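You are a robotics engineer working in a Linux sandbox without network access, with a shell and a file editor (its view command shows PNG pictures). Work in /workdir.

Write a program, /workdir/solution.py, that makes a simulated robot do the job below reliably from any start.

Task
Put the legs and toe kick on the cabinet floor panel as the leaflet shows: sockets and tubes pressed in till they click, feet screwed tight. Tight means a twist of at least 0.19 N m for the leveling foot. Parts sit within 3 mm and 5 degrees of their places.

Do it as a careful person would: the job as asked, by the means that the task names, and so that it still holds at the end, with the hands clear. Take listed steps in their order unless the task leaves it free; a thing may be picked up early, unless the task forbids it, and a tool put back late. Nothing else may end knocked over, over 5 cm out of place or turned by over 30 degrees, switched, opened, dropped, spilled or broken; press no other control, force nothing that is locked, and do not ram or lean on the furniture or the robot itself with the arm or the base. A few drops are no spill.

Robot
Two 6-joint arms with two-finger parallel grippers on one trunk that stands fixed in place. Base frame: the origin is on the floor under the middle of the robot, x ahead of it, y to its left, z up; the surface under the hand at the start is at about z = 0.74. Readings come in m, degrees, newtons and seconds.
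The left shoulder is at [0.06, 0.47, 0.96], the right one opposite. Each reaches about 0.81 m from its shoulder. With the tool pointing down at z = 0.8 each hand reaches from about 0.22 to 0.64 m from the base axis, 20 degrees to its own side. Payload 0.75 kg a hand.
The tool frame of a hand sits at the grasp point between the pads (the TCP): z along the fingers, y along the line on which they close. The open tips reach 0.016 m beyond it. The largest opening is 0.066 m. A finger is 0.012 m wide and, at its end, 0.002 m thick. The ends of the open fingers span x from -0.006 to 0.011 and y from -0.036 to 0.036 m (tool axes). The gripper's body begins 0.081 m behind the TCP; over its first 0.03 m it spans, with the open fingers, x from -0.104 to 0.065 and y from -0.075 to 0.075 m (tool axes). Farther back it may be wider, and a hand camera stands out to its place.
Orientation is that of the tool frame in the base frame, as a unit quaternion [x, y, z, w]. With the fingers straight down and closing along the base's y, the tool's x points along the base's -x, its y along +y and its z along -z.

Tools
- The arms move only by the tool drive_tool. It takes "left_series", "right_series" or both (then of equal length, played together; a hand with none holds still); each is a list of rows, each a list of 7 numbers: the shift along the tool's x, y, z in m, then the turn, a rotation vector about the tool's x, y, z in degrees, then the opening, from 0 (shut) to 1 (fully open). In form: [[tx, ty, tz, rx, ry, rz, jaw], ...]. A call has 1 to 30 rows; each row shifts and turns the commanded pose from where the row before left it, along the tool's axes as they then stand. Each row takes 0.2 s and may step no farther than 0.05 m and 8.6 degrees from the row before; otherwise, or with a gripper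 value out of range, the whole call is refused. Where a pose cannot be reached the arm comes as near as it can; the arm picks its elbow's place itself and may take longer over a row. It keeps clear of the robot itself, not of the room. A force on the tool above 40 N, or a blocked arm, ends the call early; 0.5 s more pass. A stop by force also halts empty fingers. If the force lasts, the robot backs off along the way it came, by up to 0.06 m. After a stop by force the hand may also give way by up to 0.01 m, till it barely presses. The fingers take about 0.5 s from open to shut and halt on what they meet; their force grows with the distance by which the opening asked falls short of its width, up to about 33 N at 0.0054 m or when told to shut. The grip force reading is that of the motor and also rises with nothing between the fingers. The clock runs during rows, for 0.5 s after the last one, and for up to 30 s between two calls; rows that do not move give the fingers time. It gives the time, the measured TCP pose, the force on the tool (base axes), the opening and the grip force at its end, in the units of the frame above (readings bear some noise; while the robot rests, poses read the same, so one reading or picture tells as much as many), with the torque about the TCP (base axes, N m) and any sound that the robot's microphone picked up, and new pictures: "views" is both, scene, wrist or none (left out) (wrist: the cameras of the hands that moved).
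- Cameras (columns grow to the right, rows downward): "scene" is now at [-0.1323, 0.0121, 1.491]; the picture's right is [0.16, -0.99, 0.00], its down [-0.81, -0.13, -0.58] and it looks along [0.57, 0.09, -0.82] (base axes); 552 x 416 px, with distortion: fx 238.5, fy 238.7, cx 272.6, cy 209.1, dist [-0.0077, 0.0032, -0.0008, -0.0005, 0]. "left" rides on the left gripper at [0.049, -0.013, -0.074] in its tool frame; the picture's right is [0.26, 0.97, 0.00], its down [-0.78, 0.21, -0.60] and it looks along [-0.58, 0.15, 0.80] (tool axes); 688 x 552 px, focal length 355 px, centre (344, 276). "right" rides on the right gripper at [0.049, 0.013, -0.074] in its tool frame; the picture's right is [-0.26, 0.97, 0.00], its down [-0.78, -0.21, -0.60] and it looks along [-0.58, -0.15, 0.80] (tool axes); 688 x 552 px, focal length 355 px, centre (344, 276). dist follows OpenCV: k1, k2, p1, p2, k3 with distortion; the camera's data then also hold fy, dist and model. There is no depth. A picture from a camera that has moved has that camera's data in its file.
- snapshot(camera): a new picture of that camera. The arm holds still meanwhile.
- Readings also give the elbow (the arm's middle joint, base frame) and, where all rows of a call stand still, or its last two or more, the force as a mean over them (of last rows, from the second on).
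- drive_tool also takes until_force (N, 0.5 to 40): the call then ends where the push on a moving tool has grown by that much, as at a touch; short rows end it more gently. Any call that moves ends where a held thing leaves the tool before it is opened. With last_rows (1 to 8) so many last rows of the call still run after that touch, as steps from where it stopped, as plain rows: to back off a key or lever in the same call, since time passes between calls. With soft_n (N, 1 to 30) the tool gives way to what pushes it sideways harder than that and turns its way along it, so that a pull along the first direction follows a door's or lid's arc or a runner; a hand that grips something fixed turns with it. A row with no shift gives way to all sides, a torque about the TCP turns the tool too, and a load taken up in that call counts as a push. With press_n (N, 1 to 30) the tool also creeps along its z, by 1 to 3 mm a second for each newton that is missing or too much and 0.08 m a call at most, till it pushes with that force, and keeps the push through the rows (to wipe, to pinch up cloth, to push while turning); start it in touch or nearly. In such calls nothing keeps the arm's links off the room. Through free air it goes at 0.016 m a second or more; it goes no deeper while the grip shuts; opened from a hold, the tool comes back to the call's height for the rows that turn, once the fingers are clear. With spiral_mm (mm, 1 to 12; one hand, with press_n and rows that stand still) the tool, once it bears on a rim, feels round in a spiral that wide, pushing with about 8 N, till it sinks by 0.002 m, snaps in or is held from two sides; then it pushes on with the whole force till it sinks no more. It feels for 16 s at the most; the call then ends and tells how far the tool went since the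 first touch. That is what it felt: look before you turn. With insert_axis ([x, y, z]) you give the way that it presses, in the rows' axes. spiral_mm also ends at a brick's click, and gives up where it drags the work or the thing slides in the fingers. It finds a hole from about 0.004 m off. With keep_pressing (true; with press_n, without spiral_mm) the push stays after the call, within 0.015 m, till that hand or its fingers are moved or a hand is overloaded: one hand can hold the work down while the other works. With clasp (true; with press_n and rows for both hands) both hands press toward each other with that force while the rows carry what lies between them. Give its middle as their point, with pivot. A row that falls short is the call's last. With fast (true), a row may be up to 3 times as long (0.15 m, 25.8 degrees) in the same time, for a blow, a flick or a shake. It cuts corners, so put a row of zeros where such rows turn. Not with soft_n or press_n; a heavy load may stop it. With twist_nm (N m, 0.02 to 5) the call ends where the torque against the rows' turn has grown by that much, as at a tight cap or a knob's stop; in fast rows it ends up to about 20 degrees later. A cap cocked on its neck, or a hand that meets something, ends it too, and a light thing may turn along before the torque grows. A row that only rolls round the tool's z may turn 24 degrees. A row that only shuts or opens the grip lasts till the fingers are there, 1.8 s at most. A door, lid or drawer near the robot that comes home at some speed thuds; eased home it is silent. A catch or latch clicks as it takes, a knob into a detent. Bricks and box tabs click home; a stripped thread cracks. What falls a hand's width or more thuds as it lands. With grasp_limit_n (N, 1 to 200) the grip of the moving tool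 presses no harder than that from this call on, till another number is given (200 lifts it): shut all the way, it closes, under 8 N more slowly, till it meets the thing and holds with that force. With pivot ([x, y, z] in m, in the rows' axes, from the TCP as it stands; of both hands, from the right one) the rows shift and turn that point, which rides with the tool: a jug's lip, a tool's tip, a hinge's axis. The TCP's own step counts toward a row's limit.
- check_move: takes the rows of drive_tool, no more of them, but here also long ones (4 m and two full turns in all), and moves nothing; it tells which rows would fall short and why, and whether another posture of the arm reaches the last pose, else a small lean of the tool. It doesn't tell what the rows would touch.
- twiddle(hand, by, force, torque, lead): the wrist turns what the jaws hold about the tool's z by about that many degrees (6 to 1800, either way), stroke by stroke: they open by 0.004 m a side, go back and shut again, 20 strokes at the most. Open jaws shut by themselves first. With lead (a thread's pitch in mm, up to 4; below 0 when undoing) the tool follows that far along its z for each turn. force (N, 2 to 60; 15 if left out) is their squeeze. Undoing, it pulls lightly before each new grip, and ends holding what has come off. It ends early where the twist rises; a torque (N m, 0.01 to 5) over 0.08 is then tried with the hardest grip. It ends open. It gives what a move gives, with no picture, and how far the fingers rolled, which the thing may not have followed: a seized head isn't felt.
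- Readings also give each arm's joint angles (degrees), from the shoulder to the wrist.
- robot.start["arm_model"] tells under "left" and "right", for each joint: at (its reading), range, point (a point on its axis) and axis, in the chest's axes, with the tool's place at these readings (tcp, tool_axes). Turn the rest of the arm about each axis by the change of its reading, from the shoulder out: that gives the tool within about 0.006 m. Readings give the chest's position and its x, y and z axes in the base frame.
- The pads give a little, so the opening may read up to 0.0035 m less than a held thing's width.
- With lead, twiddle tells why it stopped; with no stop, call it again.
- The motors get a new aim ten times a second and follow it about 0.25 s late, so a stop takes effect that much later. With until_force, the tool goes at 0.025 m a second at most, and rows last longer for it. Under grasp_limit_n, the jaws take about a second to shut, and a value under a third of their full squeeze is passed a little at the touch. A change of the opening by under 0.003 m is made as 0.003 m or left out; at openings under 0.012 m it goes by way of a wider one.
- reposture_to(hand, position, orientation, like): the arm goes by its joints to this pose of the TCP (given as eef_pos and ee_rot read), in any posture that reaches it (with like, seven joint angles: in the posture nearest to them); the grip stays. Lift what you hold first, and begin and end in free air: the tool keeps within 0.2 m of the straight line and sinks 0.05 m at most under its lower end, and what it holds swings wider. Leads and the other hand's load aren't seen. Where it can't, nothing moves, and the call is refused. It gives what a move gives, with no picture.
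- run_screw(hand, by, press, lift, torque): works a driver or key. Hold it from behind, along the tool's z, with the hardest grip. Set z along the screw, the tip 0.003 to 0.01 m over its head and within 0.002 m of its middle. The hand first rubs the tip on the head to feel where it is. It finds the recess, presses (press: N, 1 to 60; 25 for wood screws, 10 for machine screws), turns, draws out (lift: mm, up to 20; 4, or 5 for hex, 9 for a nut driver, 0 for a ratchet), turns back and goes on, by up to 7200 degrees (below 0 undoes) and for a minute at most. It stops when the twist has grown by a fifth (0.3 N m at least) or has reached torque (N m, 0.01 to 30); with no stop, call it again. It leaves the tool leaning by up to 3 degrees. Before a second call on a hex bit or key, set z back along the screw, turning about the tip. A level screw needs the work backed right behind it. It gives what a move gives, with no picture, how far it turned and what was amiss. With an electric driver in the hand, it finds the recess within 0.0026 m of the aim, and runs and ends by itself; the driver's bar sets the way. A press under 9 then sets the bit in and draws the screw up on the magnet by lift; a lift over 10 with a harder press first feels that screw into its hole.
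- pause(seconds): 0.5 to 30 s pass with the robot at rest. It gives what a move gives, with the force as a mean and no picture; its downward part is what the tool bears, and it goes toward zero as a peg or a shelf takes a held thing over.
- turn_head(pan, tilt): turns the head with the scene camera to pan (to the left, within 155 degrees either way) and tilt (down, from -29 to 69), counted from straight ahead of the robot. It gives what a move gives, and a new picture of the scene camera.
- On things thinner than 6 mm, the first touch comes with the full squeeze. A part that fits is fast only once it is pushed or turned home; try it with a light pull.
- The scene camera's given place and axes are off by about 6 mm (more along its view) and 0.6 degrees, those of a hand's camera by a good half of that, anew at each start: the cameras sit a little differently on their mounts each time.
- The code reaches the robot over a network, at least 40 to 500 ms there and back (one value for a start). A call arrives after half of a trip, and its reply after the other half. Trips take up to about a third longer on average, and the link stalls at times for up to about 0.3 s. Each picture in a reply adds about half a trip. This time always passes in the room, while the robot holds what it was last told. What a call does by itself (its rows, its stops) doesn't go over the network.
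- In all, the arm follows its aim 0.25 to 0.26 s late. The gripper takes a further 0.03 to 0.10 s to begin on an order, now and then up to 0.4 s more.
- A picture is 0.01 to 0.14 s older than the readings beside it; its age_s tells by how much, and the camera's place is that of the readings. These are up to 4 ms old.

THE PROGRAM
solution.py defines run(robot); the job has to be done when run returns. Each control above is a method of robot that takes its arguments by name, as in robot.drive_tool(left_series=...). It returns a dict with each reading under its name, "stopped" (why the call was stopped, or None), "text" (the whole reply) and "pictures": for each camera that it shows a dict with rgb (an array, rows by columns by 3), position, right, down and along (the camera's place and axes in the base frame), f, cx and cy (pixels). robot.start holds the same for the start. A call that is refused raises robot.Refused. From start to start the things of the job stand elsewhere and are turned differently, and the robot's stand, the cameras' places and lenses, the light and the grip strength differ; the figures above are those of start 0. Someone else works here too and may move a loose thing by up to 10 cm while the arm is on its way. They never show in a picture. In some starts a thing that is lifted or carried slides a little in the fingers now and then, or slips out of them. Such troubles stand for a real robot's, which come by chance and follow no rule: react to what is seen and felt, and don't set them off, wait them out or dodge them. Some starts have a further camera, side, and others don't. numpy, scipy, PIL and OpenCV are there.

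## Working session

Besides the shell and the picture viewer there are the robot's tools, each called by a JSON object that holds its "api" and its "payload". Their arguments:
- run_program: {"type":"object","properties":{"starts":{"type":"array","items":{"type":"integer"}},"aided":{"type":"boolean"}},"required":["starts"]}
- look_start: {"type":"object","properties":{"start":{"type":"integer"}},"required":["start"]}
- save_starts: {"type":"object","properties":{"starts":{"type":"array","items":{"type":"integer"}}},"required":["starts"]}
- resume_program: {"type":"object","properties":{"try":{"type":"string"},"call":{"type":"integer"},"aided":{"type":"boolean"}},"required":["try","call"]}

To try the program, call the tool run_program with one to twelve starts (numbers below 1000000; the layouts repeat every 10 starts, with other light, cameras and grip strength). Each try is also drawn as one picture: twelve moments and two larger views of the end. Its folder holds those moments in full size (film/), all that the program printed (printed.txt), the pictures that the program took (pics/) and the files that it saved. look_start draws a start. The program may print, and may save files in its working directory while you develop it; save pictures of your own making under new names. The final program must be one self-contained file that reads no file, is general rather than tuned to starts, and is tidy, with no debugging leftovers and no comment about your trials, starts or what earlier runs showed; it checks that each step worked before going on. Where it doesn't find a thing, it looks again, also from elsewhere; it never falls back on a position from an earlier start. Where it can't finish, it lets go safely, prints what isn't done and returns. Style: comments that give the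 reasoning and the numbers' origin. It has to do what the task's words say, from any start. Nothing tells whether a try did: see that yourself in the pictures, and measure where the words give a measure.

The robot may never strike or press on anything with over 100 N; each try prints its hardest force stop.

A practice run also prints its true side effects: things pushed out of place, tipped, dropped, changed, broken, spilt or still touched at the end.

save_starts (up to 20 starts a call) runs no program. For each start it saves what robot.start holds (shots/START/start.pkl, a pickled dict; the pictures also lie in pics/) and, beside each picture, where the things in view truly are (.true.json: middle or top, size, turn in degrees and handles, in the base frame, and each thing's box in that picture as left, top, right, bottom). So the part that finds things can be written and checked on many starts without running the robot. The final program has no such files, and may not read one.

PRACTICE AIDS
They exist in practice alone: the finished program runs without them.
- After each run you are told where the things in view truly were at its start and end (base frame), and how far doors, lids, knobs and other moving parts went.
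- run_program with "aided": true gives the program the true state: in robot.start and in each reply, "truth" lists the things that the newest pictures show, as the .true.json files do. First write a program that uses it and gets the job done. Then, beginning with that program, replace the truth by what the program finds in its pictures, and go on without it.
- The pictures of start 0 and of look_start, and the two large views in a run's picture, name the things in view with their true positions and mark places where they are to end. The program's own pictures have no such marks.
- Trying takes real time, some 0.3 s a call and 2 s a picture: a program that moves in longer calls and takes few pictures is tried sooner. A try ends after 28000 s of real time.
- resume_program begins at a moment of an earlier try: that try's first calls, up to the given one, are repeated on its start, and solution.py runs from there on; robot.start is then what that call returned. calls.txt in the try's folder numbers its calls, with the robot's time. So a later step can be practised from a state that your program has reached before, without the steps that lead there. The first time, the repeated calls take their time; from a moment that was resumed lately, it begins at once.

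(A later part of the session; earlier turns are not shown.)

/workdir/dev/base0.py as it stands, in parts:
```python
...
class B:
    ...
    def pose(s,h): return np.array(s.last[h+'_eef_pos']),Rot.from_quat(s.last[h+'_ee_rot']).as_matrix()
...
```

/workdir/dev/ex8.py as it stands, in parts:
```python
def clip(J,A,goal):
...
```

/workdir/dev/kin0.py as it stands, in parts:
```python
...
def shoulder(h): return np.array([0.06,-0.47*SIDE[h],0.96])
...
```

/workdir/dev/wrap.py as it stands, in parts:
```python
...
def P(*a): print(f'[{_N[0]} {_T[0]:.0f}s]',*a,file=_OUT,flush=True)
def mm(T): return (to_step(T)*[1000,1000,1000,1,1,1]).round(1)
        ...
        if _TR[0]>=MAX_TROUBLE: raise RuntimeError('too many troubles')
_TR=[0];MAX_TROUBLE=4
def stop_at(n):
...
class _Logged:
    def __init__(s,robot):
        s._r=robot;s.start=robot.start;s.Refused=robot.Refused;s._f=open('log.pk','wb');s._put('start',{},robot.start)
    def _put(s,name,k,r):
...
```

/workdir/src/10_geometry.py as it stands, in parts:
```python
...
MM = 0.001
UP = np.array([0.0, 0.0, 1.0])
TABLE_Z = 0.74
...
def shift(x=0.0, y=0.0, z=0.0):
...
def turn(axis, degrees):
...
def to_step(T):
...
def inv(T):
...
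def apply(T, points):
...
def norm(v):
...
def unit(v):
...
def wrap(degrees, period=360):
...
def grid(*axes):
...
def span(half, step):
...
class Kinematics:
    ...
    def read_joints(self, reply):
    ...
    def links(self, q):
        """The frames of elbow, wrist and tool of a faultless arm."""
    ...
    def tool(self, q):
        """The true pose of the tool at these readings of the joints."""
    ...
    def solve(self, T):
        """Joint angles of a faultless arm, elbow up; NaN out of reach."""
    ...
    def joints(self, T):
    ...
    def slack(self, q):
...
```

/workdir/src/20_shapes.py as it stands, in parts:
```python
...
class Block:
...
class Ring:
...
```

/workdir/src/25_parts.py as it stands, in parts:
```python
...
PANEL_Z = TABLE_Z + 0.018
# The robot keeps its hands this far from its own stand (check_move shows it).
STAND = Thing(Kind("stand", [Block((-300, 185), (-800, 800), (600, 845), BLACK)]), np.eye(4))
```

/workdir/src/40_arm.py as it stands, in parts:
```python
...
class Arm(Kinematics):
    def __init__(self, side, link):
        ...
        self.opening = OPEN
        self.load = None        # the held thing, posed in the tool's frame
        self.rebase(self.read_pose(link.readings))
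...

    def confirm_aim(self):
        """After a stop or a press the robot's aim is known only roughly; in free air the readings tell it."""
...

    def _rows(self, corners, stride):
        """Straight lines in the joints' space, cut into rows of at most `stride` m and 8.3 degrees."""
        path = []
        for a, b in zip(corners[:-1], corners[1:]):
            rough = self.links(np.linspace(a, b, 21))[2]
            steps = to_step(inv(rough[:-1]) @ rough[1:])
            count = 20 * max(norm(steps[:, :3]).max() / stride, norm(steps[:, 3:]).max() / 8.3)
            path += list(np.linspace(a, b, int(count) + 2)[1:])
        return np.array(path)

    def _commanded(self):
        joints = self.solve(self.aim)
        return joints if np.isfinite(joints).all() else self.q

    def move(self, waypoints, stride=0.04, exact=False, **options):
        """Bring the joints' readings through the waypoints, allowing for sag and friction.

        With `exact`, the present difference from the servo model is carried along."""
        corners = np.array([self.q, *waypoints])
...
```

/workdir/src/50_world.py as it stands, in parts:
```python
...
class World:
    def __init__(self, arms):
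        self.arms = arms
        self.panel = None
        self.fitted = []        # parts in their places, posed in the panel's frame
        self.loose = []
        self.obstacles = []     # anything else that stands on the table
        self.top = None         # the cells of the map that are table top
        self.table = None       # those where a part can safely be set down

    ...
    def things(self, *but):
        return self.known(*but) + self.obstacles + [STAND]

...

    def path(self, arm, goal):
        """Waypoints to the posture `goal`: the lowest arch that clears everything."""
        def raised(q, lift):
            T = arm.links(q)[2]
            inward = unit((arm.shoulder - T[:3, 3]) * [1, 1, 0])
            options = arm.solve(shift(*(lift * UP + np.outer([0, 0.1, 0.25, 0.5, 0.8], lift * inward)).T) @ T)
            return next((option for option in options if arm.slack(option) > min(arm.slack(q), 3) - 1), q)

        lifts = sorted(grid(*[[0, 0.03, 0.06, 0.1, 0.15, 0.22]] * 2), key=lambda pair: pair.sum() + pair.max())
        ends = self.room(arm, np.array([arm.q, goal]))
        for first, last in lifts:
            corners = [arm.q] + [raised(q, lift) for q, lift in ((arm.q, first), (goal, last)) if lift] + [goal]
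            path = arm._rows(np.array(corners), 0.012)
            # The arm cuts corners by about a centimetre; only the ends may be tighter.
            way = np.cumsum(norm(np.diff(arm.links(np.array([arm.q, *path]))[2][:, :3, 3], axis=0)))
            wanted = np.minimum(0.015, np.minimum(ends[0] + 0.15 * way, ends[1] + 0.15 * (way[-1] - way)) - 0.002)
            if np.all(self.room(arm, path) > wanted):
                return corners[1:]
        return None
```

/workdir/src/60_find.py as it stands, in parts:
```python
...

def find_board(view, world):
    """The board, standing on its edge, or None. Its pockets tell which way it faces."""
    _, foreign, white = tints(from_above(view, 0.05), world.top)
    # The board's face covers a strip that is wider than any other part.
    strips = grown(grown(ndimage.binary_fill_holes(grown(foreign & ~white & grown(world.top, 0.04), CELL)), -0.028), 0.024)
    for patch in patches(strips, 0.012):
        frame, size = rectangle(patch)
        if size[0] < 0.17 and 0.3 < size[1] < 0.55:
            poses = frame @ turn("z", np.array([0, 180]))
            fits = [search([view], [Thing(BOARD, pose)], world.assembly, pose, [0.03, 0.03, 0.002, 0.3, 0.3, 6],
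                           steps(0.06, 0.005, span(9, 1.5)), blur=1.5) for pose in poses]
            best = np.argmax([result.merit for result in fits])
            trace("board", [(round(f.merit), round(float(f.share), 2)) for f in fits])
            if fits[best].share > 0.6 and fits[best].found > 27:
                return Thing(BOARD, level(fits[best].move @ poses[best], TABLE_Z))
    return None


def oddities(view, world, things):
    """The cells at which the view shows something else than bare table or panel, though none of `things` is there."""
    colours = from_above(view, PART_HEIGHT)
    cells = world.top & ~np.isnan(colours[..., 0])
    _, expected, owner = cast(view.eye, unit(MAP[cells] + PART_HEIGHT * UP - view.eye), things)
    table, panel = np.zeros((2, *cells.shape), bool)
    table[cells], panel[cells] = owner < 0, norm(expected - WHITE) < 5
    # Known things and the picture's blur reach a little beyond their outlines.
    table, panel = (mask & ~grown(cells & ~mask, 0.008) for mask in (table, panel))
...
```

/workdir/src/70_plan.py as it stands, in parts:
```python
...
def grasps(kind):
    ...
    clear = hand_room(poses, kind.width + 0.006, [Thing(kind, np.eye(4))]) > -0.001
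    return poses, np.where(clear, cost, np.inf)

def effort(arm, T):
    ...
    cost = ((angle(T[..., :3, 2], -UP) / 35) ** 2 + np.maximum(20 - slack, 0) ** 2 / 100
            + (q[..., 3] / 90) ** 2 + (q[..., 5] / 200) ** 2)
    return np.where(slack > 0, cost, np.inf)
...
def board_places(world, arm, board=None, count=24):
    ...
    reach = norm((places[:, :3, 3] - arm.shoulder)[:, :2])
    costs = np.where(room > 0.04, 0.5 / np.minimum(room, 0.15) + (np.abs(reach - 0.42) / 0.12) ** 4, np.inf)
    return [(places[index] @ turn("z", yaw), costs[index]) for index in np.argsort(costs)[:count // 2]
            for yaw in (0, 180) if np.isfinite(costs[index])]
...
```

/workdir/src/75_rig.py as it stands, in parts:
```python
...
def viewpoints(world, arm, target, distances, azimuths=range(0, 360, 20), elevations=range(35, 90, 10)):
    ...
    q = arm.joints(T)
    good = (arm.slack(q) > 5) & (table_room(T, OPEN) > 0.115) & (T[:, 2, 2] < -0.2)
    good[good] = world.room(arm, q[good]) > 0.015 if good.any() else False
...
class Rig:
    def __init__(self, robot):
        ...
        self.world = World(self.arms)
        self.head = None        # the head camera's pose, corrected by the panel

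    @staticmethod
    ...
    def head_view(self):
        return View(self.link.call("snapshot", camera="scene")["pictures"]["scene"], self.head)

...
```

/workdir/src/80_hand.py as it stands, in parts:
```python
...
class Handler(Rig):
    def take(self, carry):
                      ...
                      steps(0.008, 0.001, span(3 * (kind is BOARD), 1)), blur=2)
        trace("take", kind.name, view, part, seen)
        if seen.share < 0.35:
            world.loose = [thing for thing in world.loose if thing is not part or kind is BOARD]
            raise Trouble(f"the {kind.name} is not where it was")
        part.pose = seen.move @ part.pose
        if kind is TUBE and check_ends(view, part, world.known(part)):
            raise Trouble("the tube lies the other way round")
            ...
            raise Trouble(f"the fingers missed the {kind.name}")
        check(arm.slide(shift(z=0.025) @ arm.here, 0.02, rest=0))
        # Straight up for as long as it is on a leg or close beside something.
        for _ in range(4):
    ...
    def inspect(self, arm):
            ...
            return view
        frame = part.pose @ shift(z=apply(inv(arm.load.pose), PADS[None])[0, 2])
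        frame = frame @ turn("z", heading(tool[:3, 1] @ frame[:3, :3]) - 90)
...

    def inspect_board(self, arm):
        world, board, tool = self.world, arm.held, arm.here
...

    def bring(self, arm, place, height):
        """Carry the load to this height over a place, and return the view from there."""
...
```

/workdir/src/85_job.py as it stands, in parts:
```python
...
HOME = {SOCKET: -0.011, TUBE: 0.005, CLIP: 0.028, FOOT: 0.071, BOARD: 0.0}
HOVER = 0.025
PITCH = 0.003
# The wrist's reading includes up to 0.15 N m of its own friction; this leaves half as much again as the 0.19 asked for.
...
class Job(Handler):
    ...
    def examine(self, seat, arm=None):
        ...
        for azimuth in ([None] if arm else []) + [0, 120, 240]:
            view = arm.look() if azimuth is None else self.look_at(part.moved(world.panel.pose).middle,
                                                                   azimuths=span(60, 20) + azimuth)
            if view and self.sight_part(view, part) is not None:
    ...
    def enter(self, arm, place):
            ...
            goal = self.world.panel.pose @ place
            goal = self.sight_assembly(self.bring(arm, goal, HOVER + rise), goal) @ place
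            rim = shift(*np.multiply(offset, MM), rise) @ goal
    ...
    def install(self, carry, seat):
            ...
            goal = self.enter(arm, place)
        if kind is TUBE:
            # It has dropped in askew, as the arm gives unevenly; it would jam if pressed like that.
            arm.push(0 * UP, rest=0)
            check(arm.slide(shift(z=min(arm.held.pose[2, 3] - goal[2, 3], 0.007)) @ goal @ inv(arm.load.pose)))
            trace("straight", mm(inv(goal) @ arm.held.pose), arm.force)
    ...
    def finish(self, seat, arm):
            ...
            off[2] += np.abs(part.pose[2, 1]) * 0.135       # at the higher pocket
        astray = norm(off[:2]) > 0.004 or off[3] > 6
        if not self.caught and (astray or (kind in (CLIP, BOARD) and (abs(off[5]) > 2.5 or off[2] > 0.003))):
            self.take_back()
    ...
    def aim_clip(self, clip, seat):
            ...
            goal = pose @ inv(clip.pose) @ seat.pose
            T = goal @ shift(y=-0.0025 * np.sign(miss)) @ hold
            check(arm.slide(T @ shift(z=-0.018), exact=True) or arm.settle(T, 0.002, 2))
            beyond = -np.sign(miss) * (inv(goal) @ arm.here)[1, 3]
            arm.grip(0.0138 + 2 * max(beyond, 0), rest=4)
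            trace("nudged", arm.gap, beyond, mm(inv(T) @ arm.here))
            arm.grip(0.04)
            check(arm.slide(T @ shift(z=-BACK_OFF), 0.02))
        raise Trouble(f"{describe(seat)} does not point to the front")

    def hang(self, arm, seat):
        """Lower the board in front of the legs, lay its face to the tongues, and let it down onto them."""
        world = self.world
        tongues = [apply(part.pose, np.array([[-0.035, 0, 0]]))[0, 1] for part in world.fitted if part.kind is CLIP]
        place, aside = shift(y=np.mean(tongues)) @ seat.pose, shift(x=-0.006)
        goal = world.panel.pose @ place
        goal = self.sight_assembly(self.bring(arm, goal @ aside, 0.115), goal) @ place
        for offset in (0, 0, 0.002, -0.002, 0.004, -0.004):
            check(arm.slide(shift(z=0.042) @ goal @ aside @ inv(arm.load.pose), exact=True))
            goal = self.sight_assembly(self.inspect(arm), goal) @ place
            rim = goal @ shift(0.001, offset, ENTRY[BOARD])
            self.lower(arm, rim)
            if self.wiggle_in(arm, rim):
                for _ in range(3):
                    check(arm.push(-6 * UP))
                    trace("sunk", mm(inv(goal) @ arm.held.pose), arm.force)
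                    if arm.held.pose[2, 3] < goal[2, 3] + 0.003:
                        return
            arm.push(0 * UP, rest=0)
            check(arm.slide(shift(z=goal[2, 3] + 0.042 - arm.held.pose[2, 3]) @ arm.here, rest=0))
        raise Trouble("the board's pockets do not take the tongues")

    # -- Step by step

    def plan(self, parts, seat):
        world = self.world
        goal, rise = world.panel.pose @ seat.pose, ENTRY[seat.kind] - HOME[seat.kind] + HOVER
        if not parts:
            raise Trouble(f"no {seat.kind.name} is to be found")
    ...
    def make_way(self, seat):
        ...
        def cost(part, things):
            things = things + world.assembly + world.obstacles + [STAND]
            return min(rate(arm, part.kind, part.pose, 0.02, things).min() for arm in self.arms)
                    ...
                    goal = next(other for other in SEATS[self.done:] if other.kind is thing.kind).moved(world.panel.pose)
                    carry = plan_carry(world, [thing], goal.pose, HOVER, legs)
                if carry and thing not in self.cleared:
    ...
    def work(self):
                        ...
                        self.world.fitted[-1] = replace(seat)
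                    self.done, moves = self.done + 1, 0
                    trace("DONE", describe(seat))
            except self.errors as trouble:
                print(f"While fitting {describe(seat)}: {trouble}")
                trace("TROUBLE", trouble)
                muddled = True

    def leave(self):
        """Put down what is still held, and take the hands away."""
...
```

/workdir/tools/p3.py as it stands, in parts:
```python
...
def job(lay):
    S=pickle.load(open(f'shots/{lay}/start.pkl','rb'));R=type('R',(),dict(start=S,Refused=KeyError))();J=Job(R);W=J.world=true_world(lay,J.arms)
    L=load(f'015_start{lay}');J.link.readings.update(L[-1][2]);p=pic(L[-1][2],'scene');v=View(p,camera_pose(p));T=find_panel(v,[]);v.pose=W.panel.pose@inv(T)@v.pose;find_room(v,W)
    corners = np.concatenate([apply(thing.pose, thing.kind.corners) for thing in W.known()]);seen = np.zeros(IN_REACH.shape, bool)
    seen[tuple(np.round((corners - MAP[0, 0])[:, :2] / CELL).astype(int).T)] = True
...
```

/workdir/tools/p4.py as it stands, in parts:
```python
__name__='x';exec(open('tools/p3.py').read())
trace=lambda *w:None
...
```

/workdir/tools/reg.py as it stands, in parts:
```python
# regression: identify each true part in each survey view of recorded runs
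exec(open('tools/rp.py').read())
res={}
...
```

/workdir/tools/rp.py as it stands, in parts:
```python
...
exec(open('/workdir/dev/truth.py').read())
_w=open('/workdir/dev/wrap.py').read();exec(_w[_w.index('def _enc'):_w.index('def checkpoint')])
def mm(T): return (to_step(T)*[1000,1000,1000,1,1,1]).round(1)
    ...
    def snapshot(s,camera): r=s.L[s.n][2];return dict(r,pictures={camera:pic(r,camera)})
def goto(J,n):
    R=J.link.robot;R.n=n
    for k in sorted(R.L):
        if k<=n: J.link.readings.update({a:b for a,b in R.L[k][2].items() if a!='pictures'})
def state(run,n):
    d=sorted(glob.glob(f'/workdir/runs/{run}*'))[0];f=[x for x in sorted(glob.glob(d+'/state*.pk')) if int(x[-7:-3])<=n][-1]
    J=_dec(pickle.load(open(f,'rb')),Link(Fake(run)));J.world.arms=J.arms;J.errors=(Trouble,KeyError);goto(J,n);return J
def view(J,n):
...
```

```bash
cd /workdir; cat > /tmp/t.py <<'EOF'
exec(open('tools/rp.py').read())
J=state('022_start16',248);A=J.arms[0];W=J.world
def seg(P,a,b):
    t=np.clip((P-a)@(b-a)/((b-a)@(b-a)),0,1);d=norm(P-a-t[:,None]*(b-a));i=d.argmin();return round(d[i],3),i,P[i].round(3)
L=log('022_start10')
for n in (15,27,40,53):
    r=L[n][2];q=A.read_joints(r);e,w,T=A.links(q);H=hand_points(.066)[0];P=apply(T,H)
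    s=seg(P,A.shoulder-[0,0,.15],A.shoulder);u=seg(P,A.shoulder,(e@np.eye(4))[:3,3]);print(n,q,'base',s,H[s[1]],'upper',u[0],H[u[1]],'stand',hand_room(T[None],.066,[STAND]))
print(W.lying(BOARD)[0].middle,[ (o.kind.corners.min(0).round(2),o.kind.corners.max(0).round(2)) for o in W.obstacles])
b=W.lying(BOARD)[0];c=plan_board(W,b,W.panel.pose@SEATS[-1].pose);W.loose.remove(b);A.load=replace(b,pose=inv(c.hold))
g=A.joints(shift(z=.115)@c.place@shift(x=-.006)@c.hold);print(A.q.round(),g.round(),W.room(A,np.array([A.q,g])))
for lift in (0,.1,.2):
    up=lambda q:A.solve(shift(z=lift)@A.links(q)[2]);P=np.linspace(up(A.q),up(g),12);pts=apply(A.tool(P)@A.load.pose,BOARD.outline)
    print(lift,(W.room(A,P)*1000).round(),(clearance(pts,0,W.obstacles)*1000).round())
EOF
python3 /tmp/t.py; python3 - <<'EOF'
import cv2,glob,numpy as np
exec(open('/workdir/tools/rp.py').read())
p=pic(log('022_start16')[236][2],'scene')['rgb'][...,::-1];cv2.imwrite('/workdir/runs/022_start16/d0236scene.jpg',p)
EOF
python3 tools/m.py 022_start16 236scene 242take 220held 248held
```

```text
15 [-56.  -15.3 149.8 -29.   73.5 -36.5] base (np.float64(0.082), np.int64(160), array([0.085, 0.393, 0.975])) [ 0.022  0.075 -0.081] upper 0.081 [ 0.022  0.075 -0.081] stand [0.016]
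27 [-129.7  -20.3  143.9   22.8   99.1    8.6] base (np.float64(0.066), np.int64(27), array([0.05 , 0.406, 0.971])) [ 0.0163 -0.044  -0.01  ] upper 0.066 [ 0.0163 -0.044  -0.01  ] stand [0.016]
40 [-129.4  -20.4  144.    22.9   99.     8.7] base (np.float64(0.066), np.int64(27), array([0.051, 0.406, 0.971])) [ 0.0163 -0.044  -0.01  ] upper 0.066 [ 0.0163 -0.044  -0.01  ] stand [0.016]
53 [-129.5  -20.4  143.9   22.9   99.1    8.5] base (np.float64(0.066), np.int64(27), array([0.05 , 0.406, 0.971])) [ 0.0163 -0.044  -0.01  ] upper 0.066 [ 0.0163 -0.044  -0.01  ] stand [0.016]
[0.4476 0.6252 0.789 ] [(array([0.61, 0.34, 0.  ]), array([1.11, 0.83, 0.3 ]))]
[ 18.  25.  98.   2.  59. -56.] [-53.  12.  96.   1.  74.  39.] [0.016 0.016]
0 [ 16.  16.  16.  -5. -26. -32.  16.  10.  -4.   6.  16.  16.] [ 16.  16.  16.  -5. -26. -32.  16.  16.  16.  16.  16.  16.]
0.1 [ 16.  16.  16.  -5. -27. -32.  16.  16.  16.  16.  16.  16.] [ 16.  16.  16.  -5. -27. -32.  16.  16.  16.  16.  16.  16.]
0.2 [ 16.  16.  16.  -5. -26. -26.  16.  16.  16.  16.  16.  16.] [ 16.  16.  16.  -5. -26. -26.  16.  16.  16.  16.  16.  16.]
```

View /tmp/m.png

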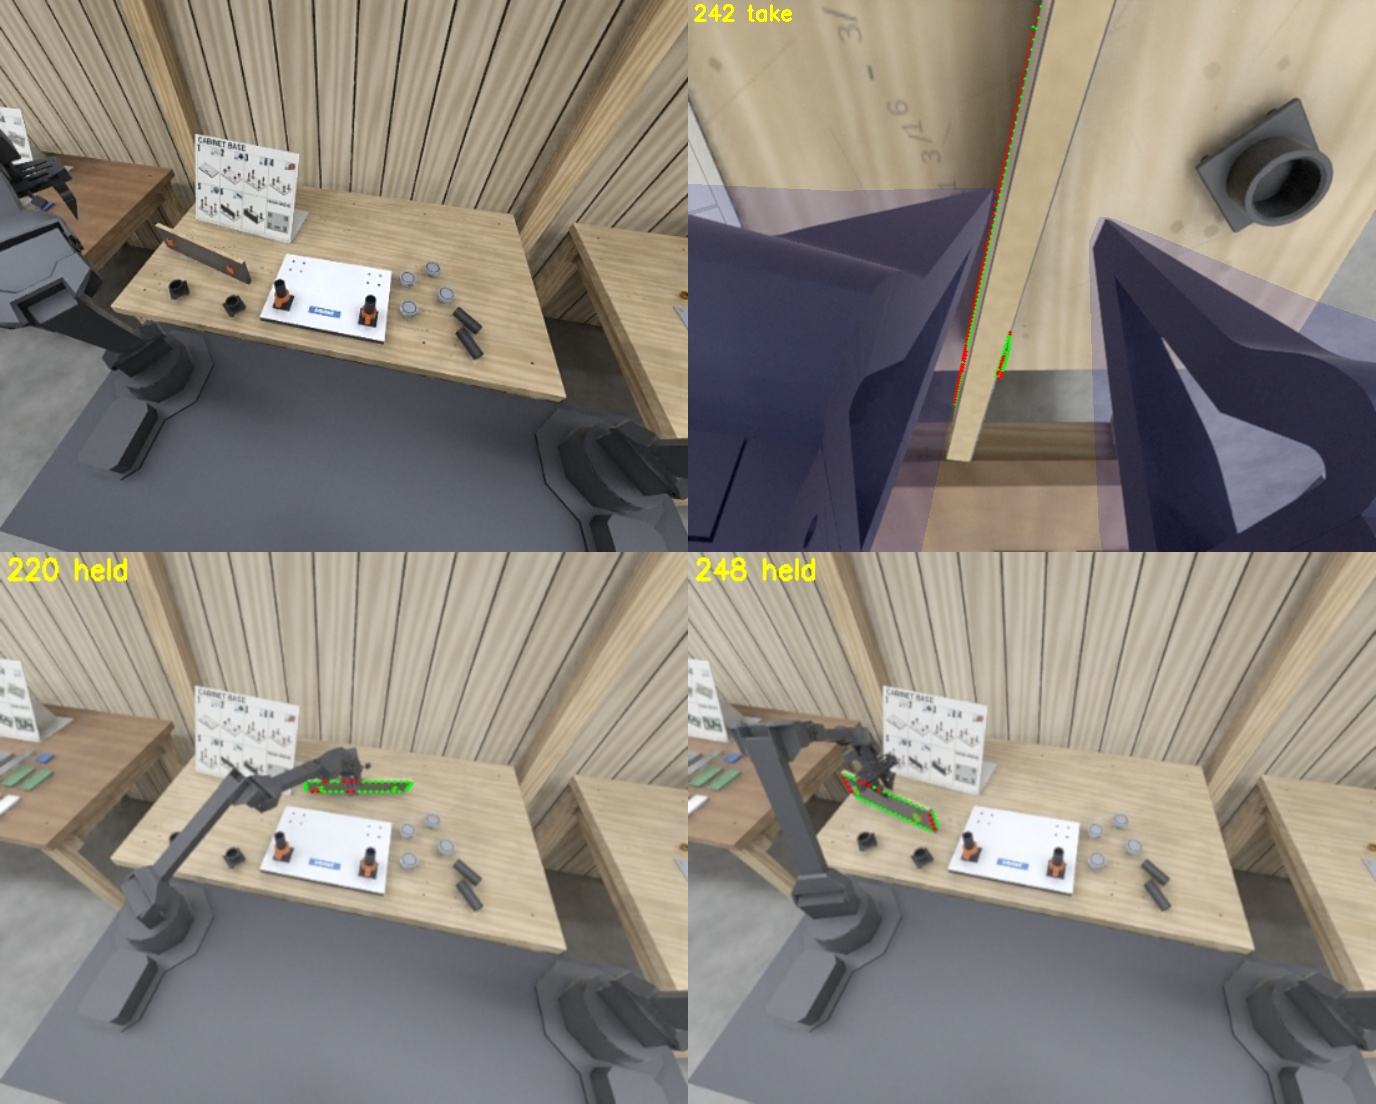

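```bash
cd /workdir; python3 - <<'EOF'
exec(open('tools/ed.py').read())
# arm
between('src/40_arm.py','    def _rows(self','    def _commanded','''    def _rows(self, corners, stride):
        """Straight lines in the joints' space, cut into rows of at most `stride` m and 8.3 degrees.

        The force is reckoned from the motors, so speeding up reads as a push, the more so
        with the elbow stretched. Rows are therefore shorter there, and at the start."""
        path, shares, way = [], np.linspace(0, 1, 41), 0.0
        for a, b in zip(corners[:-1], corners[1:]):
            q = a + shares[:, None] * (b - a)
            poses = self.links(q)[2]
            steps = to_step(inv(poses[:-1]) @ poses[1:])
            ways = way + np.cumsum(norm(steps[:, :3]))
            longest = np.minimum(np.clip(0.0009 * (q[1:, 2] - 15), 0.012, 0.04), np.minimum(0.012 + 0.6 * ways, stride))
            rows = np.cumsum([0, *np.maximum(norm(steps[:, :3]) / longest, norm(steps[:, 3:]) / 8.3) + 1e-9])
            path += list(a + np.interp(np.linspace(0, rows[-1], int(rows[-1]) + 2)[1:], rows, shares)[:, None] * (b - a))
            way = ways[-1]
        return np.array(path)

''')
edit('src/40_arm.py',('''        self.load = None        # the held''','''        self.shunned = []       # postures in which the present step has gone wrong
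        self.load = None        # the held'''),
('''    def confirm_aim(self):''','''    def qualms(self, q):
        """A cost for postures like the shunned ones, so that a step is tried anew in another way."""
        return sum(4 * np.exp(-(norm(np.nan_to_num(q - other)) / 25) ** 2) for other in self.shunned)

    def confirm_aim(self):'''))
# world
edit('src/50_world.py',('''        self.arms = arms
''','''        self.arms = arms
        # The robot keeps its hands this far from its stand and its shoulders (check_move shows it).
        self.stand = Thing(Kind("stand", [Block((-300, 185), (-800, 800), (600, 845), BLACK)] + [
            Ring(180, (600, arm.shoulder[2] / MM + 70), BLACK, centre=arm.shoulder[:2] / MM) for arm in arms]), np.eye(4))
'''),('self.obstacles + [STAND]','self.obstacles + [self.stand]'))
between('src/50_world.py','    def path(self',None,'''    def path(self, arm, goal):
        """Waypoints to the posture `goal`: the lowest arch that clears everything, or else a detour; or None."""
        def raised(q, lift, drawn_in=0.0):
            T = arm.links(q)[2]
            inward = unit((arm.shoulder - T[:3, 3]) * [1, 1, 0])
            options = arm.solve(shift(*(lift * UP + np.outer(drawn_in + lift * np.array([0, 0.1, 0.25, 0.5, 0.8]), inward)).T) @ T)
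            return next((option for option in options if arm.slack(option) > min(arm.slack(q), 3) - 1), q)

        def ways():
            for lifts in sorted(grid(*[[0, 0.03, 0.06, 0.1, 0.15, 0.22]] * 2), key=lambda pair: pair.sum() + pair.max()):
                yield [raised(q, lift) for q, lift in zip((arm.q, goal), lifts) if lift]
            # A long load may have to be drawn in, or turned before or after the swing.
            for lift, drawn_in, swing, roll in grid([0.12, 0.2], [0, 0.07, 0.14], [0.5, 0, 1], [0.5, 0, 1]):
                between = arm.q + np.array([swing] * 5 + [roll]) * (goal - arm.q)
                yield [raised(arm.q, lift), raised(between, lift, drawn_in), raised(goal, lift)]

        ends = self.room(arm, np.array([arm.q, goal]))
        for corners in ways():
            path = arm._rows(np.array([arm.q, *corners, goal]), 0.012)
            # The arm cuts corners by about a centimetre; only the ends may be tighter.
            way = np.cumsum(norm(np.diff(arm.links(np.array([arm.q, *path]))[2][:, :3, 3], axis=0)))
            wanted = np.minimum(0.015, np.minimum(ends[0] + 0.15 * way, ends[1] + 0.15 * (way[-1] - way)) - 0.002)
            if np.all(self.room(arm, path) > wanted):
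                return [*corners, goal]
        return None
''')
between('src/25_parts.py',"# The robot keeps its hands",None,'')
edit('src/50_world.py',('''        self.table = None       #''','''        self.head = None        # the head camera's pose, corrected by the panel
        self.table = None       #'''))
edit('src/75_rig.py',("        self.head = None        # the head camera's pose, corrected by the panel\n",''),('self.head =','world.head ='),('["scene"], self.head)','["scene"], self.world.head)'),
 ('    good = (arm.slack(q) > 5) &','    good = (arm.slack(q) > 5) & (arm.qualms(q) < 1) &'))
# finding the board
between('src/60_find.py','def find_board','def oddities','''def find_board(view, world):
    """The board, standing on its edge, or None. Its pockets tell which way it faces."""
    def best_of(poses, half):
        fits = [search([view], [Thing(BOARD, pose)], world.assembly, pose, [half / 2, half / 2, 0.002, 0.3, 0.3, 6],
                       steps(half, 0.005, span(9, 1.5)), blur=1.5) for pose in poses]
        best = np.argmax([result.merit for result in fits])
        trace("board", [(round(f.merit), round(float(f.share), 2)) for f in fits])
        good = fits[best].share > 0.65 and fits[best].found > 27
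        return Thing(BOARD, level(fits[best].move @ poses[best], TABLE_Z)) if good else None

    def guesses():
        for board in world.lying(BOARD):
            yield best_of([board.pose], 0.02)
            yield best_of(board.pose @ turn("z", span(36, 18)), 0.11)
        # The board's face covers a strip that is wider than any other part.
        _, foreign, white = tints(from_above(view, 0.05), world.top)
        faces = ndimage.binary_fill_holes(grown(foreign & ~white & grown(world.top, 0.04), CELL))
        for half_width in (0.028, 0.02):
            for frame, size in map(rectangle, patches(grown(grown(faces, -half_width), half_width - CELL), 0.012)):
                if size[0] < 0.17 and 0.3 < size[1] < 0.55:
                    yield best_of(frame @ turn("z", np.array([0, 180])), 0.06)

    return next(filter(None, guesses()), None)


''')
# planning
edit('src/70_plan.py',('''    return poses, np.where(clear, cost, np.inf)''','''    if kind is TUBE:
        # The camera looks 30 degrees across the fingers. Seen end on, a tube hides how it leans.
        cost = cost + np.interp(np.abs(lean - 30), [10, 20, 30], [9, 3, 0])
    return poses, np.where(clear, cost, np.inf)'''),
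 ('(q[..., 5] / 200) ** 2)','(q[..., 5] / 200) ** 2 + arm.qualms(q))'),
 ('''    costs = np.where(room > 0.04, 0.5 / np.minimum(room, 0.15) + (np.abs(reach - 0.42) / 0.12) ** 4, np.inf)
''','''    # The head has to see a face of it, not just its edge.
    facing = np.abs(np.sum((places - world.head)[:, :3, 3] * places[:, :3, 0], 1))
    costs = np.where(room > 0.04, 0.5 / np.clip(room, 0.04, 0.15) + (np.abs(reach - 0.42) / 0.12) ** 4
                     + (np.maximum(0.45 - facing, 0) / 0.1) ** 2, np.inf)
'''))
# hand
f='src/80_hand.py'
between(f,'        view = arm.look()\n        seen = search','        trace("take"','''        frame, sigma, moves = shift(*part.middle), [0.004, 0.004, 0.002, 0.3, 0.3, 4], steps(0.008, 0.001)
        if kind is BOARD:
            # Seen from above, little tells how far along it the hand is.
            part.pose = self.sight_board(part, part.pose, [0.005, 0.005, 0.001, 0.3, 0.3, 1], steps(0.012, 0.002))
            frame, sigma, moves = part.pose, [0.003, 0.001, 0.001, 0.3, 0.3, 1], grid(span(0.006, 0.001), *[[0]] * 4, span(1, 1))
        view = arm.look()
        seen = search([view], [part], world.known(part), frame, sigma, moves, blur=2)
''')
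edit(f,('''        if seen.share < 0.35:
            world.loose = [thing for thing in world.loose if thing is not part or kind is BOARD]
            raise Trouble(f"the {kind.name} is not where it was")
        part.pose = seen.move @ part.pose
''','''        if seen.share > 0.45:
            part.pose = seen.move @ part.pose
        elif kind is not BOARD:
            world.loose.remove(part)
            raise Trouble(f"the {kind.name} is not where it was")
'''))
between(f,'        check(arm.slide(shift(z=0.025) @ arm.here, 0.02, rest=0))\n        # Straight','        frame = part.pose @ shift(z=apply','''        # Straight up for as long as it is on a leg or close to something.
        for _ in range(5):
            stopped = arm.slide(shift(z=0.025) @ arm.here, 0.02, rest=0)
            points = apply(arm.held.pose, kind.outline)
            if stopped or min(clearance(points, 0, world.known()), points[:, 2].min() - TABLE_Z) > 0.01:
                break
        check(stopped != "out of reach" and stopped)
        self.inspect(arm)

    def sight_board(self, board, frame, sigma, moves):
        """The board's pose as the head sees it against the panel; a hand that is over it sees it only edge on."""
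        world, view = self.world, self.head_view()
        others = [thing for thing in world.loose if thing is not board] + [thing for arm in self.arms for thing in bulk(arm)]
        seen = fit([view], world.assembly, others + [board], world.panel.pose, [0.003, 0.003, 0.001, 0.1, 0.1, 0.5], (3, 2, 1.2))
        trace("head", "", view, world.assembly, seen, world.panel.pose)
        view.pose = inv(seen.move) @ view.pose
        seen = search([view], [board], world.assembly + others, frame, sigma, moves, blur=1.2)
        trace("held", "board", view, board, seen, frame)
        if seen.share < 0.6:
            raise Trouble("the board is not where it was")
        return seen.move @ board.pose

    def inspect(self, arm):
        """Look how the load sits in the fingers. It may have slid between the pads, or turned about them."""
        if not arm.holds:
            raise Trouble(f"the {arm.load.kind.name} has slipped")
        view, part, tool, others = arm.look(), arm.held, arm.here, self.world.known()
        if part.kind is BOARD:
            frame = part.pose @ shift(*apply(inv(arm.load.pose), PADS[None])[0])
            slides = grid([0], span(0.02, 0.002), span(0.016, 0.002), span(24, 1), [0], [0])
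            pose = self.sight_board(part, frame, [0.001, 0.006, 0.002, 5, 0.5, 0.5], slides)
            arm.load = replace(part, pose=inv(tool) @ pose)
            return view
''')
between(f,'    def inspect_board','    def bring','')
# job
f='src/85_job.py'
edit(f,('HOVER = 0.025\n','''# A part is looked at from this far over its seat; a tube from higher, lest its end vanish against the black socket.
HOVER = {SOCKET: 0.025, TUBE: 0.045, CLIP: 0.025, FOOT: 0.025, BOARD: 0.09}
'''),('HOVER + rise), goal)','HOVER[arm.load.kind] + rise), goal)'),('- HOME[seat.kind] + HOVER\n','- HOME[seat.kind] + HOVER[seat.kind]\n'),('goal.pose, HOVER, legs','goal.pose, HOVER[thing.kind], legs'),
 ('world.obstacles + [STAND]','world.obstacles + [world.stand]'),
 ('''            T = goal @ shift(y=-0.0025 * np.sign(miss)) @ hold''','''            T = goal @ shift(y=-0.0015 * np.sign(miss)) @ hold'''),
 ('''            arm.grip(0.0138 + 2 * max(beyond, 0), rest=4)''','''            # So light a limit makes the fingers shut slowly; a knock would send the clip spinning.
            arm.grip(0.0135 + 2 * max(beyond, 0), rest=4, grasp_limit_n=2)'''),
 ('''            arm.grip(0.04)
''','''            arm.grip(0.04, grasp_limit_n=FULL_GRIP)
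'''),
 ('''        astray = norm(off[:2]) > 0.004 or off[3] > 6
''','''        astray = norm(off[:2]) > (0.0025 if kind is BOARD else 0.004) or off[3] > (3 if kind is BOARD else 6)
'''),
 ('''                    self.done, moves = self.done + 1, 0
''','''                    self.done, moves = self.done + 1, 0
                    for arm in self.arms:
                        arm.shunned = []
'''),
 ('''                trace("TROUBLE", trouble)
''','''                trace("TROUBLE", trouble)
                for arm in self.arms:
                    arm.shunned.append(arm.q)
'''))
between(f,'    def hang(self','    # -- Step by step','''    def hang(self, arm, seat):
        """Lower the board in front of the legs, move its pockets over the tongues, and let it down onto them."""
        world, aside = self.world, shift(x=-0.006)
        self.bring(arm, world.panel.pose @ seat.pose @ aside, ENTRY[BOARD] + HOVER[BOARD])
        for offset in (0, 0, 0.002, -0.002):
            check(arm.slide(shift(z=0.042) @ world.panel.pose @ seat.pose @ aside @ inv(arm.load.pose), exact=True))
            self.sight_assembly(arm.look(), world.panel.pose @ seat.pose)
            self.inspect(arm)
            goal = world.panel.pose @ seat.pose @ shift(y=offset)
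            self.lower(arm, goal @ shift(0.0005, 0, ENTRY[BOARD]))
            for height in (0.016, 0.009, 0.003, -0.002):
                check(arm.slide(shift(z=height) @ goal @ inv(arm.load.pose), exact=True))
                trace("sunk", mm(inv(goal) @ arm.held.pose), arm.force)
                if arm.held.pose[2, 3] > goal[2, 3] + height + 0.007:
                    break
            else:
                arm.push(0 * UP)
                return
            arm.push(0 * UP, rest=0)
            check(arm.slide(shift(z=goal[2, 3] + 0.042 - arm.held.pose[2, 3]) @ arm.here, rest=0))
        raise Trouble("the board's pockets do not take the tongues")

''')
edit('tools/p3.py',('find_room(v,W)\n','find_room(v,W);W.head=v.pose\n'))
edit('dev/wrap.py',("    def __init__(s,robot):\n        s._r","    def __init__(s,robot):\n        s._r"),('MAX_TROUBLE=4','MAX_TROUBLE=6'))
edit('tools/rp.py',("goto(J,n);return J","goto(J,n)\n    if not hasattr(J.world,'stand'): J.world.stand=World(J.arms).stand;J.world.head=J.head\n    for a in J.arms: a.shunned=getattr(a,'shunned',[])\n    return J"))
EOF
cat > /tmp/t.py <<'EOF'
exec(open('tools/rp.py').read())
def trace(*w): print(*w[:2])
J=state('022_start16',248);A=J.arms[0];W=J.world
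v=View(pic(log('022_start16')[236][2],'scene'),W.head);b=W.lying(BOARD)[0];p0=b.pose.copy()
t=time.time();print(mm(inv(p0)@find_board(v,W).pose));b.pose=p0@shift(.06,.07)@turn('z',25);print(mm(inv(p0)@find_board(v,W).pose),time.time()-t);W.loose.remove(b);print(find_board(v,W));b.pose=p0;W.loose.append(b)
c=plan_board(W,b,W.panel.pose@SEATS[-1].pose);W.loose.remove(b);A.load=replace(b,pose=inv(c.hold))
g=A.joints(shift(z=.115)@c.place@shift(x=-.006)@c.hold);t=time.time();print(np.round(W.path(A,g)),time.time()-t)
EOF
python3 /tmp/t.py; python3 tools/p3.py 0 1 2 3 4 5 6 7 8 9 > /tmp/p3.txt; grep -E "LAY|way|FAIL|carries|board|tube|Error" /tmp/p3.txt | sed -E 's/== the //; s/ at the [a-z]+ [a-z]+//; s/ 0.0 tilts//; s/\.0( |$)/\1/g; s/True/T/; s/False/F/' | cut -c1-70 | tr '\n' ';' | sed 's/LAYOUT/\nL/g; s/  */ /g'
```

```text
board [(41, 0.85)]
[-3.3 -2.3  0.   0.   0.   0.6]
board [(-27, 0.15)]
board [(41, 0.85), (41, 0.85), (6, 0.46), (-12, 0.3), (-16, 0.25)]
[-3.3 -2.4  0.   0.   0.   0.6] 2.185068130493164
board [(7, 0.5), (7, 0.49)]
board [(-13, 0.28), (-10, 0.3)]
board [(7, 0.5), (7, 0.49)]
board [(-13, 0.28), (-10, 0.3)]
None
[[ 18.  16.  88.   1.  79. -56.]
 [-53.   9.  77.   1.  96. -56.]
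 [-53.   9.  77.   1.  96.  39.]
 [-53.  12.  96.   1.  74.  39.]] 0.23174405097961426

L 0; == make way board left 5.9 0 [388. 784. 740. 0. 0. 120.]; tube right 8.5 T 40 50; tube left 7.9 T 30 60; tube left 10 T 30 60; tube right 21.5 F 36 20; tube left 6.9 T 30 60; board left 0.1 T 0 tilts 0 0;carries 17 7s;
L 1; tube right 10.1 T 40 50; tube right 9.6 F 30 60; tube left 0 T 0 0; tube right 8.9 T 30 60; tube right 11.2 F 0 0; tube left 6.9 T 30 60; board left 3.2 T -20 tilts 10 10;carries 19 6s;
L 2; tube right 9.2 T 30 60; tube right 9.4 F 40 50; tube left 0 T 0 0; tube right 9.1 T 40 50; tube right 27.4 F 41 30; tube right 8.3 F 40 50; tube left 0 T 0 0; board left 0.9 T -5 tilts 10 10;carries 20 8s;
L 3; tube right 7.4 T 40 50; tube right 9.8 F 40 50; tube left 0 T 0 0; tube right 11.1 F 0 0; tube right 6.9 T 40 50; tube left 14.9 F 10 10; tube left 8.1 T 40 50; board left 3.5 T -20 tilts 10 10;carries 20 13s;
L 4; tube right 11.1 T 30 60; tube right 10.9 F 30 60; tube left 0 T 0 0; tube right 11.3 F 0 0; tube right 7.2 T 40 50; tube right 13.8 F 20 20; tube left 6.9 T 30 60; board left 4.9 T 25 tilts 10 10;carries 20 7s;
L 5; == make way board left 12.5 -15 [ 388. 528. 740. -0. -0. -15; tube right 8.8 T 40 50; tube right 9 F 30 60; tube left 0 T 0 0; tube right 6.8 T 40 50; tube right 10.4 F 30 60; tube left 0 T 0 0; board left 0.4 T 0 tilts 0 0;carries 20 7s;
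L 6; tube right 10.4 T 30 60; tube right 12.6 F 0 0; tube left 8.3 T 30 60; tube right 11.6 F 30 60; tube right 0.2 T 10 10; tube right 11.8 F 0 0; tube left 7.6 T 30 60; board left 8.8 T 25 tilts 20 20;carries 19 7s;
L 7; == make way tube left 11.5 0 [ 440. 460. 740. -0. -0. -120.]; tube left 0.5 T 10 10; tube right 9.7 F 30 60; tube left 0 T 0 0; tube right 12 F 10 10; tube right 7.7 T 40 50; tube right 11.9 F 10 10; tube left 6.9 T 30 60; board left 7 T -25 tilts 20 20;carries 21 9s;
L 8; == make way board left 5.1 -5 [420. 720. 740. 0. 0. 105.]; tube right 10.6 T 30 60; tube right 11.8 F 0 0; tube left 7.7 T 30 60; tube right 12 F 30 60; tube right 0 T 0 0; tube left 33.9 F 46 18; tube left 7 T 30 60; board left 0.1 T 0 tilts 0 0;carries 20 9s;
L 9; == make way board left 6.2 0 [388. 816. 740. 0. 0. 120.]; == make way foot left 6.6 0 [560. 280. 740. 0. 0. 135.]; tube left 8.2 T 30 60; tube right 10.4 F 30 60; tube left 0 T 0 0; tube right 12.7 F 30 60; tube left 0 T 0 0; tube left 37.7 F 48 42; tube left 7.3 T 30 60; board left 0.2 T 0 tilts 0 0;carries 21 9s;
```

```bash
cd /workdir; ls; wc -l src/*.py; cat tools/dev.sh tools/sub.sh; ls runs | tail -8
```

```text
__pycache__
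dev
pics
runs
shots
solution.py
src
start0
tools
v
   202 src/10_geometry.py
   139 src/20_shapes.py
    26 src/25_parts.py
   212 src/30_vision.py
   235 src/40_arm.py
   137 src/50_world.py
   212 src/60_find.py
   243 src/70_plan.py
   176 src/75_rig.py
   148 src/80_hand.py
   485 src/85_job.py
     6 src/90_run.py
  2221 total
#!/bin/bash
# full program with the dev wrapper; optional: RUN CALL to resume (a fresh start runs in full), and seats to stop at
cd /workdir; cat src/[0-9]*.py dev/truth.py > solution.py
if [ -n "$2" ]; then cat >> solution.py <<EOF
_fresh=run
def run(robot):
    if robot.start['time']<1: return _fresh(robot)
    J=resumed(robot,'$1',$2);J.errors=(Trouble,robot.Refused);J.caught=getattr(J,'caught',False);stop_at(${3:-15});J.work();J.leave()
EOF
elif [ -n "$1" ]; then echo "SEATS=SEATS[:$1]" >> solution.py; fi
cat dev/wrap.py >> solution.py; python3 -m py_compile solution.py
#!/bin/bash
# dev program with a subset of the seats, e.g. tools/sub.sh 2,3,6,7,8,9,14
cd /workdir; cat src/[0-9]*.py dev/truth.py > solution.py
echo "SEATS=[SEATS[i] for i in ($1,)]" >> solution.py
cat dev/wrap.py >> solution.py; python3 -m py_compile solution.py
017_start3
018_start3
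019_start3
020_start3
021_start3
022_start10
022_start13
022_start16
```

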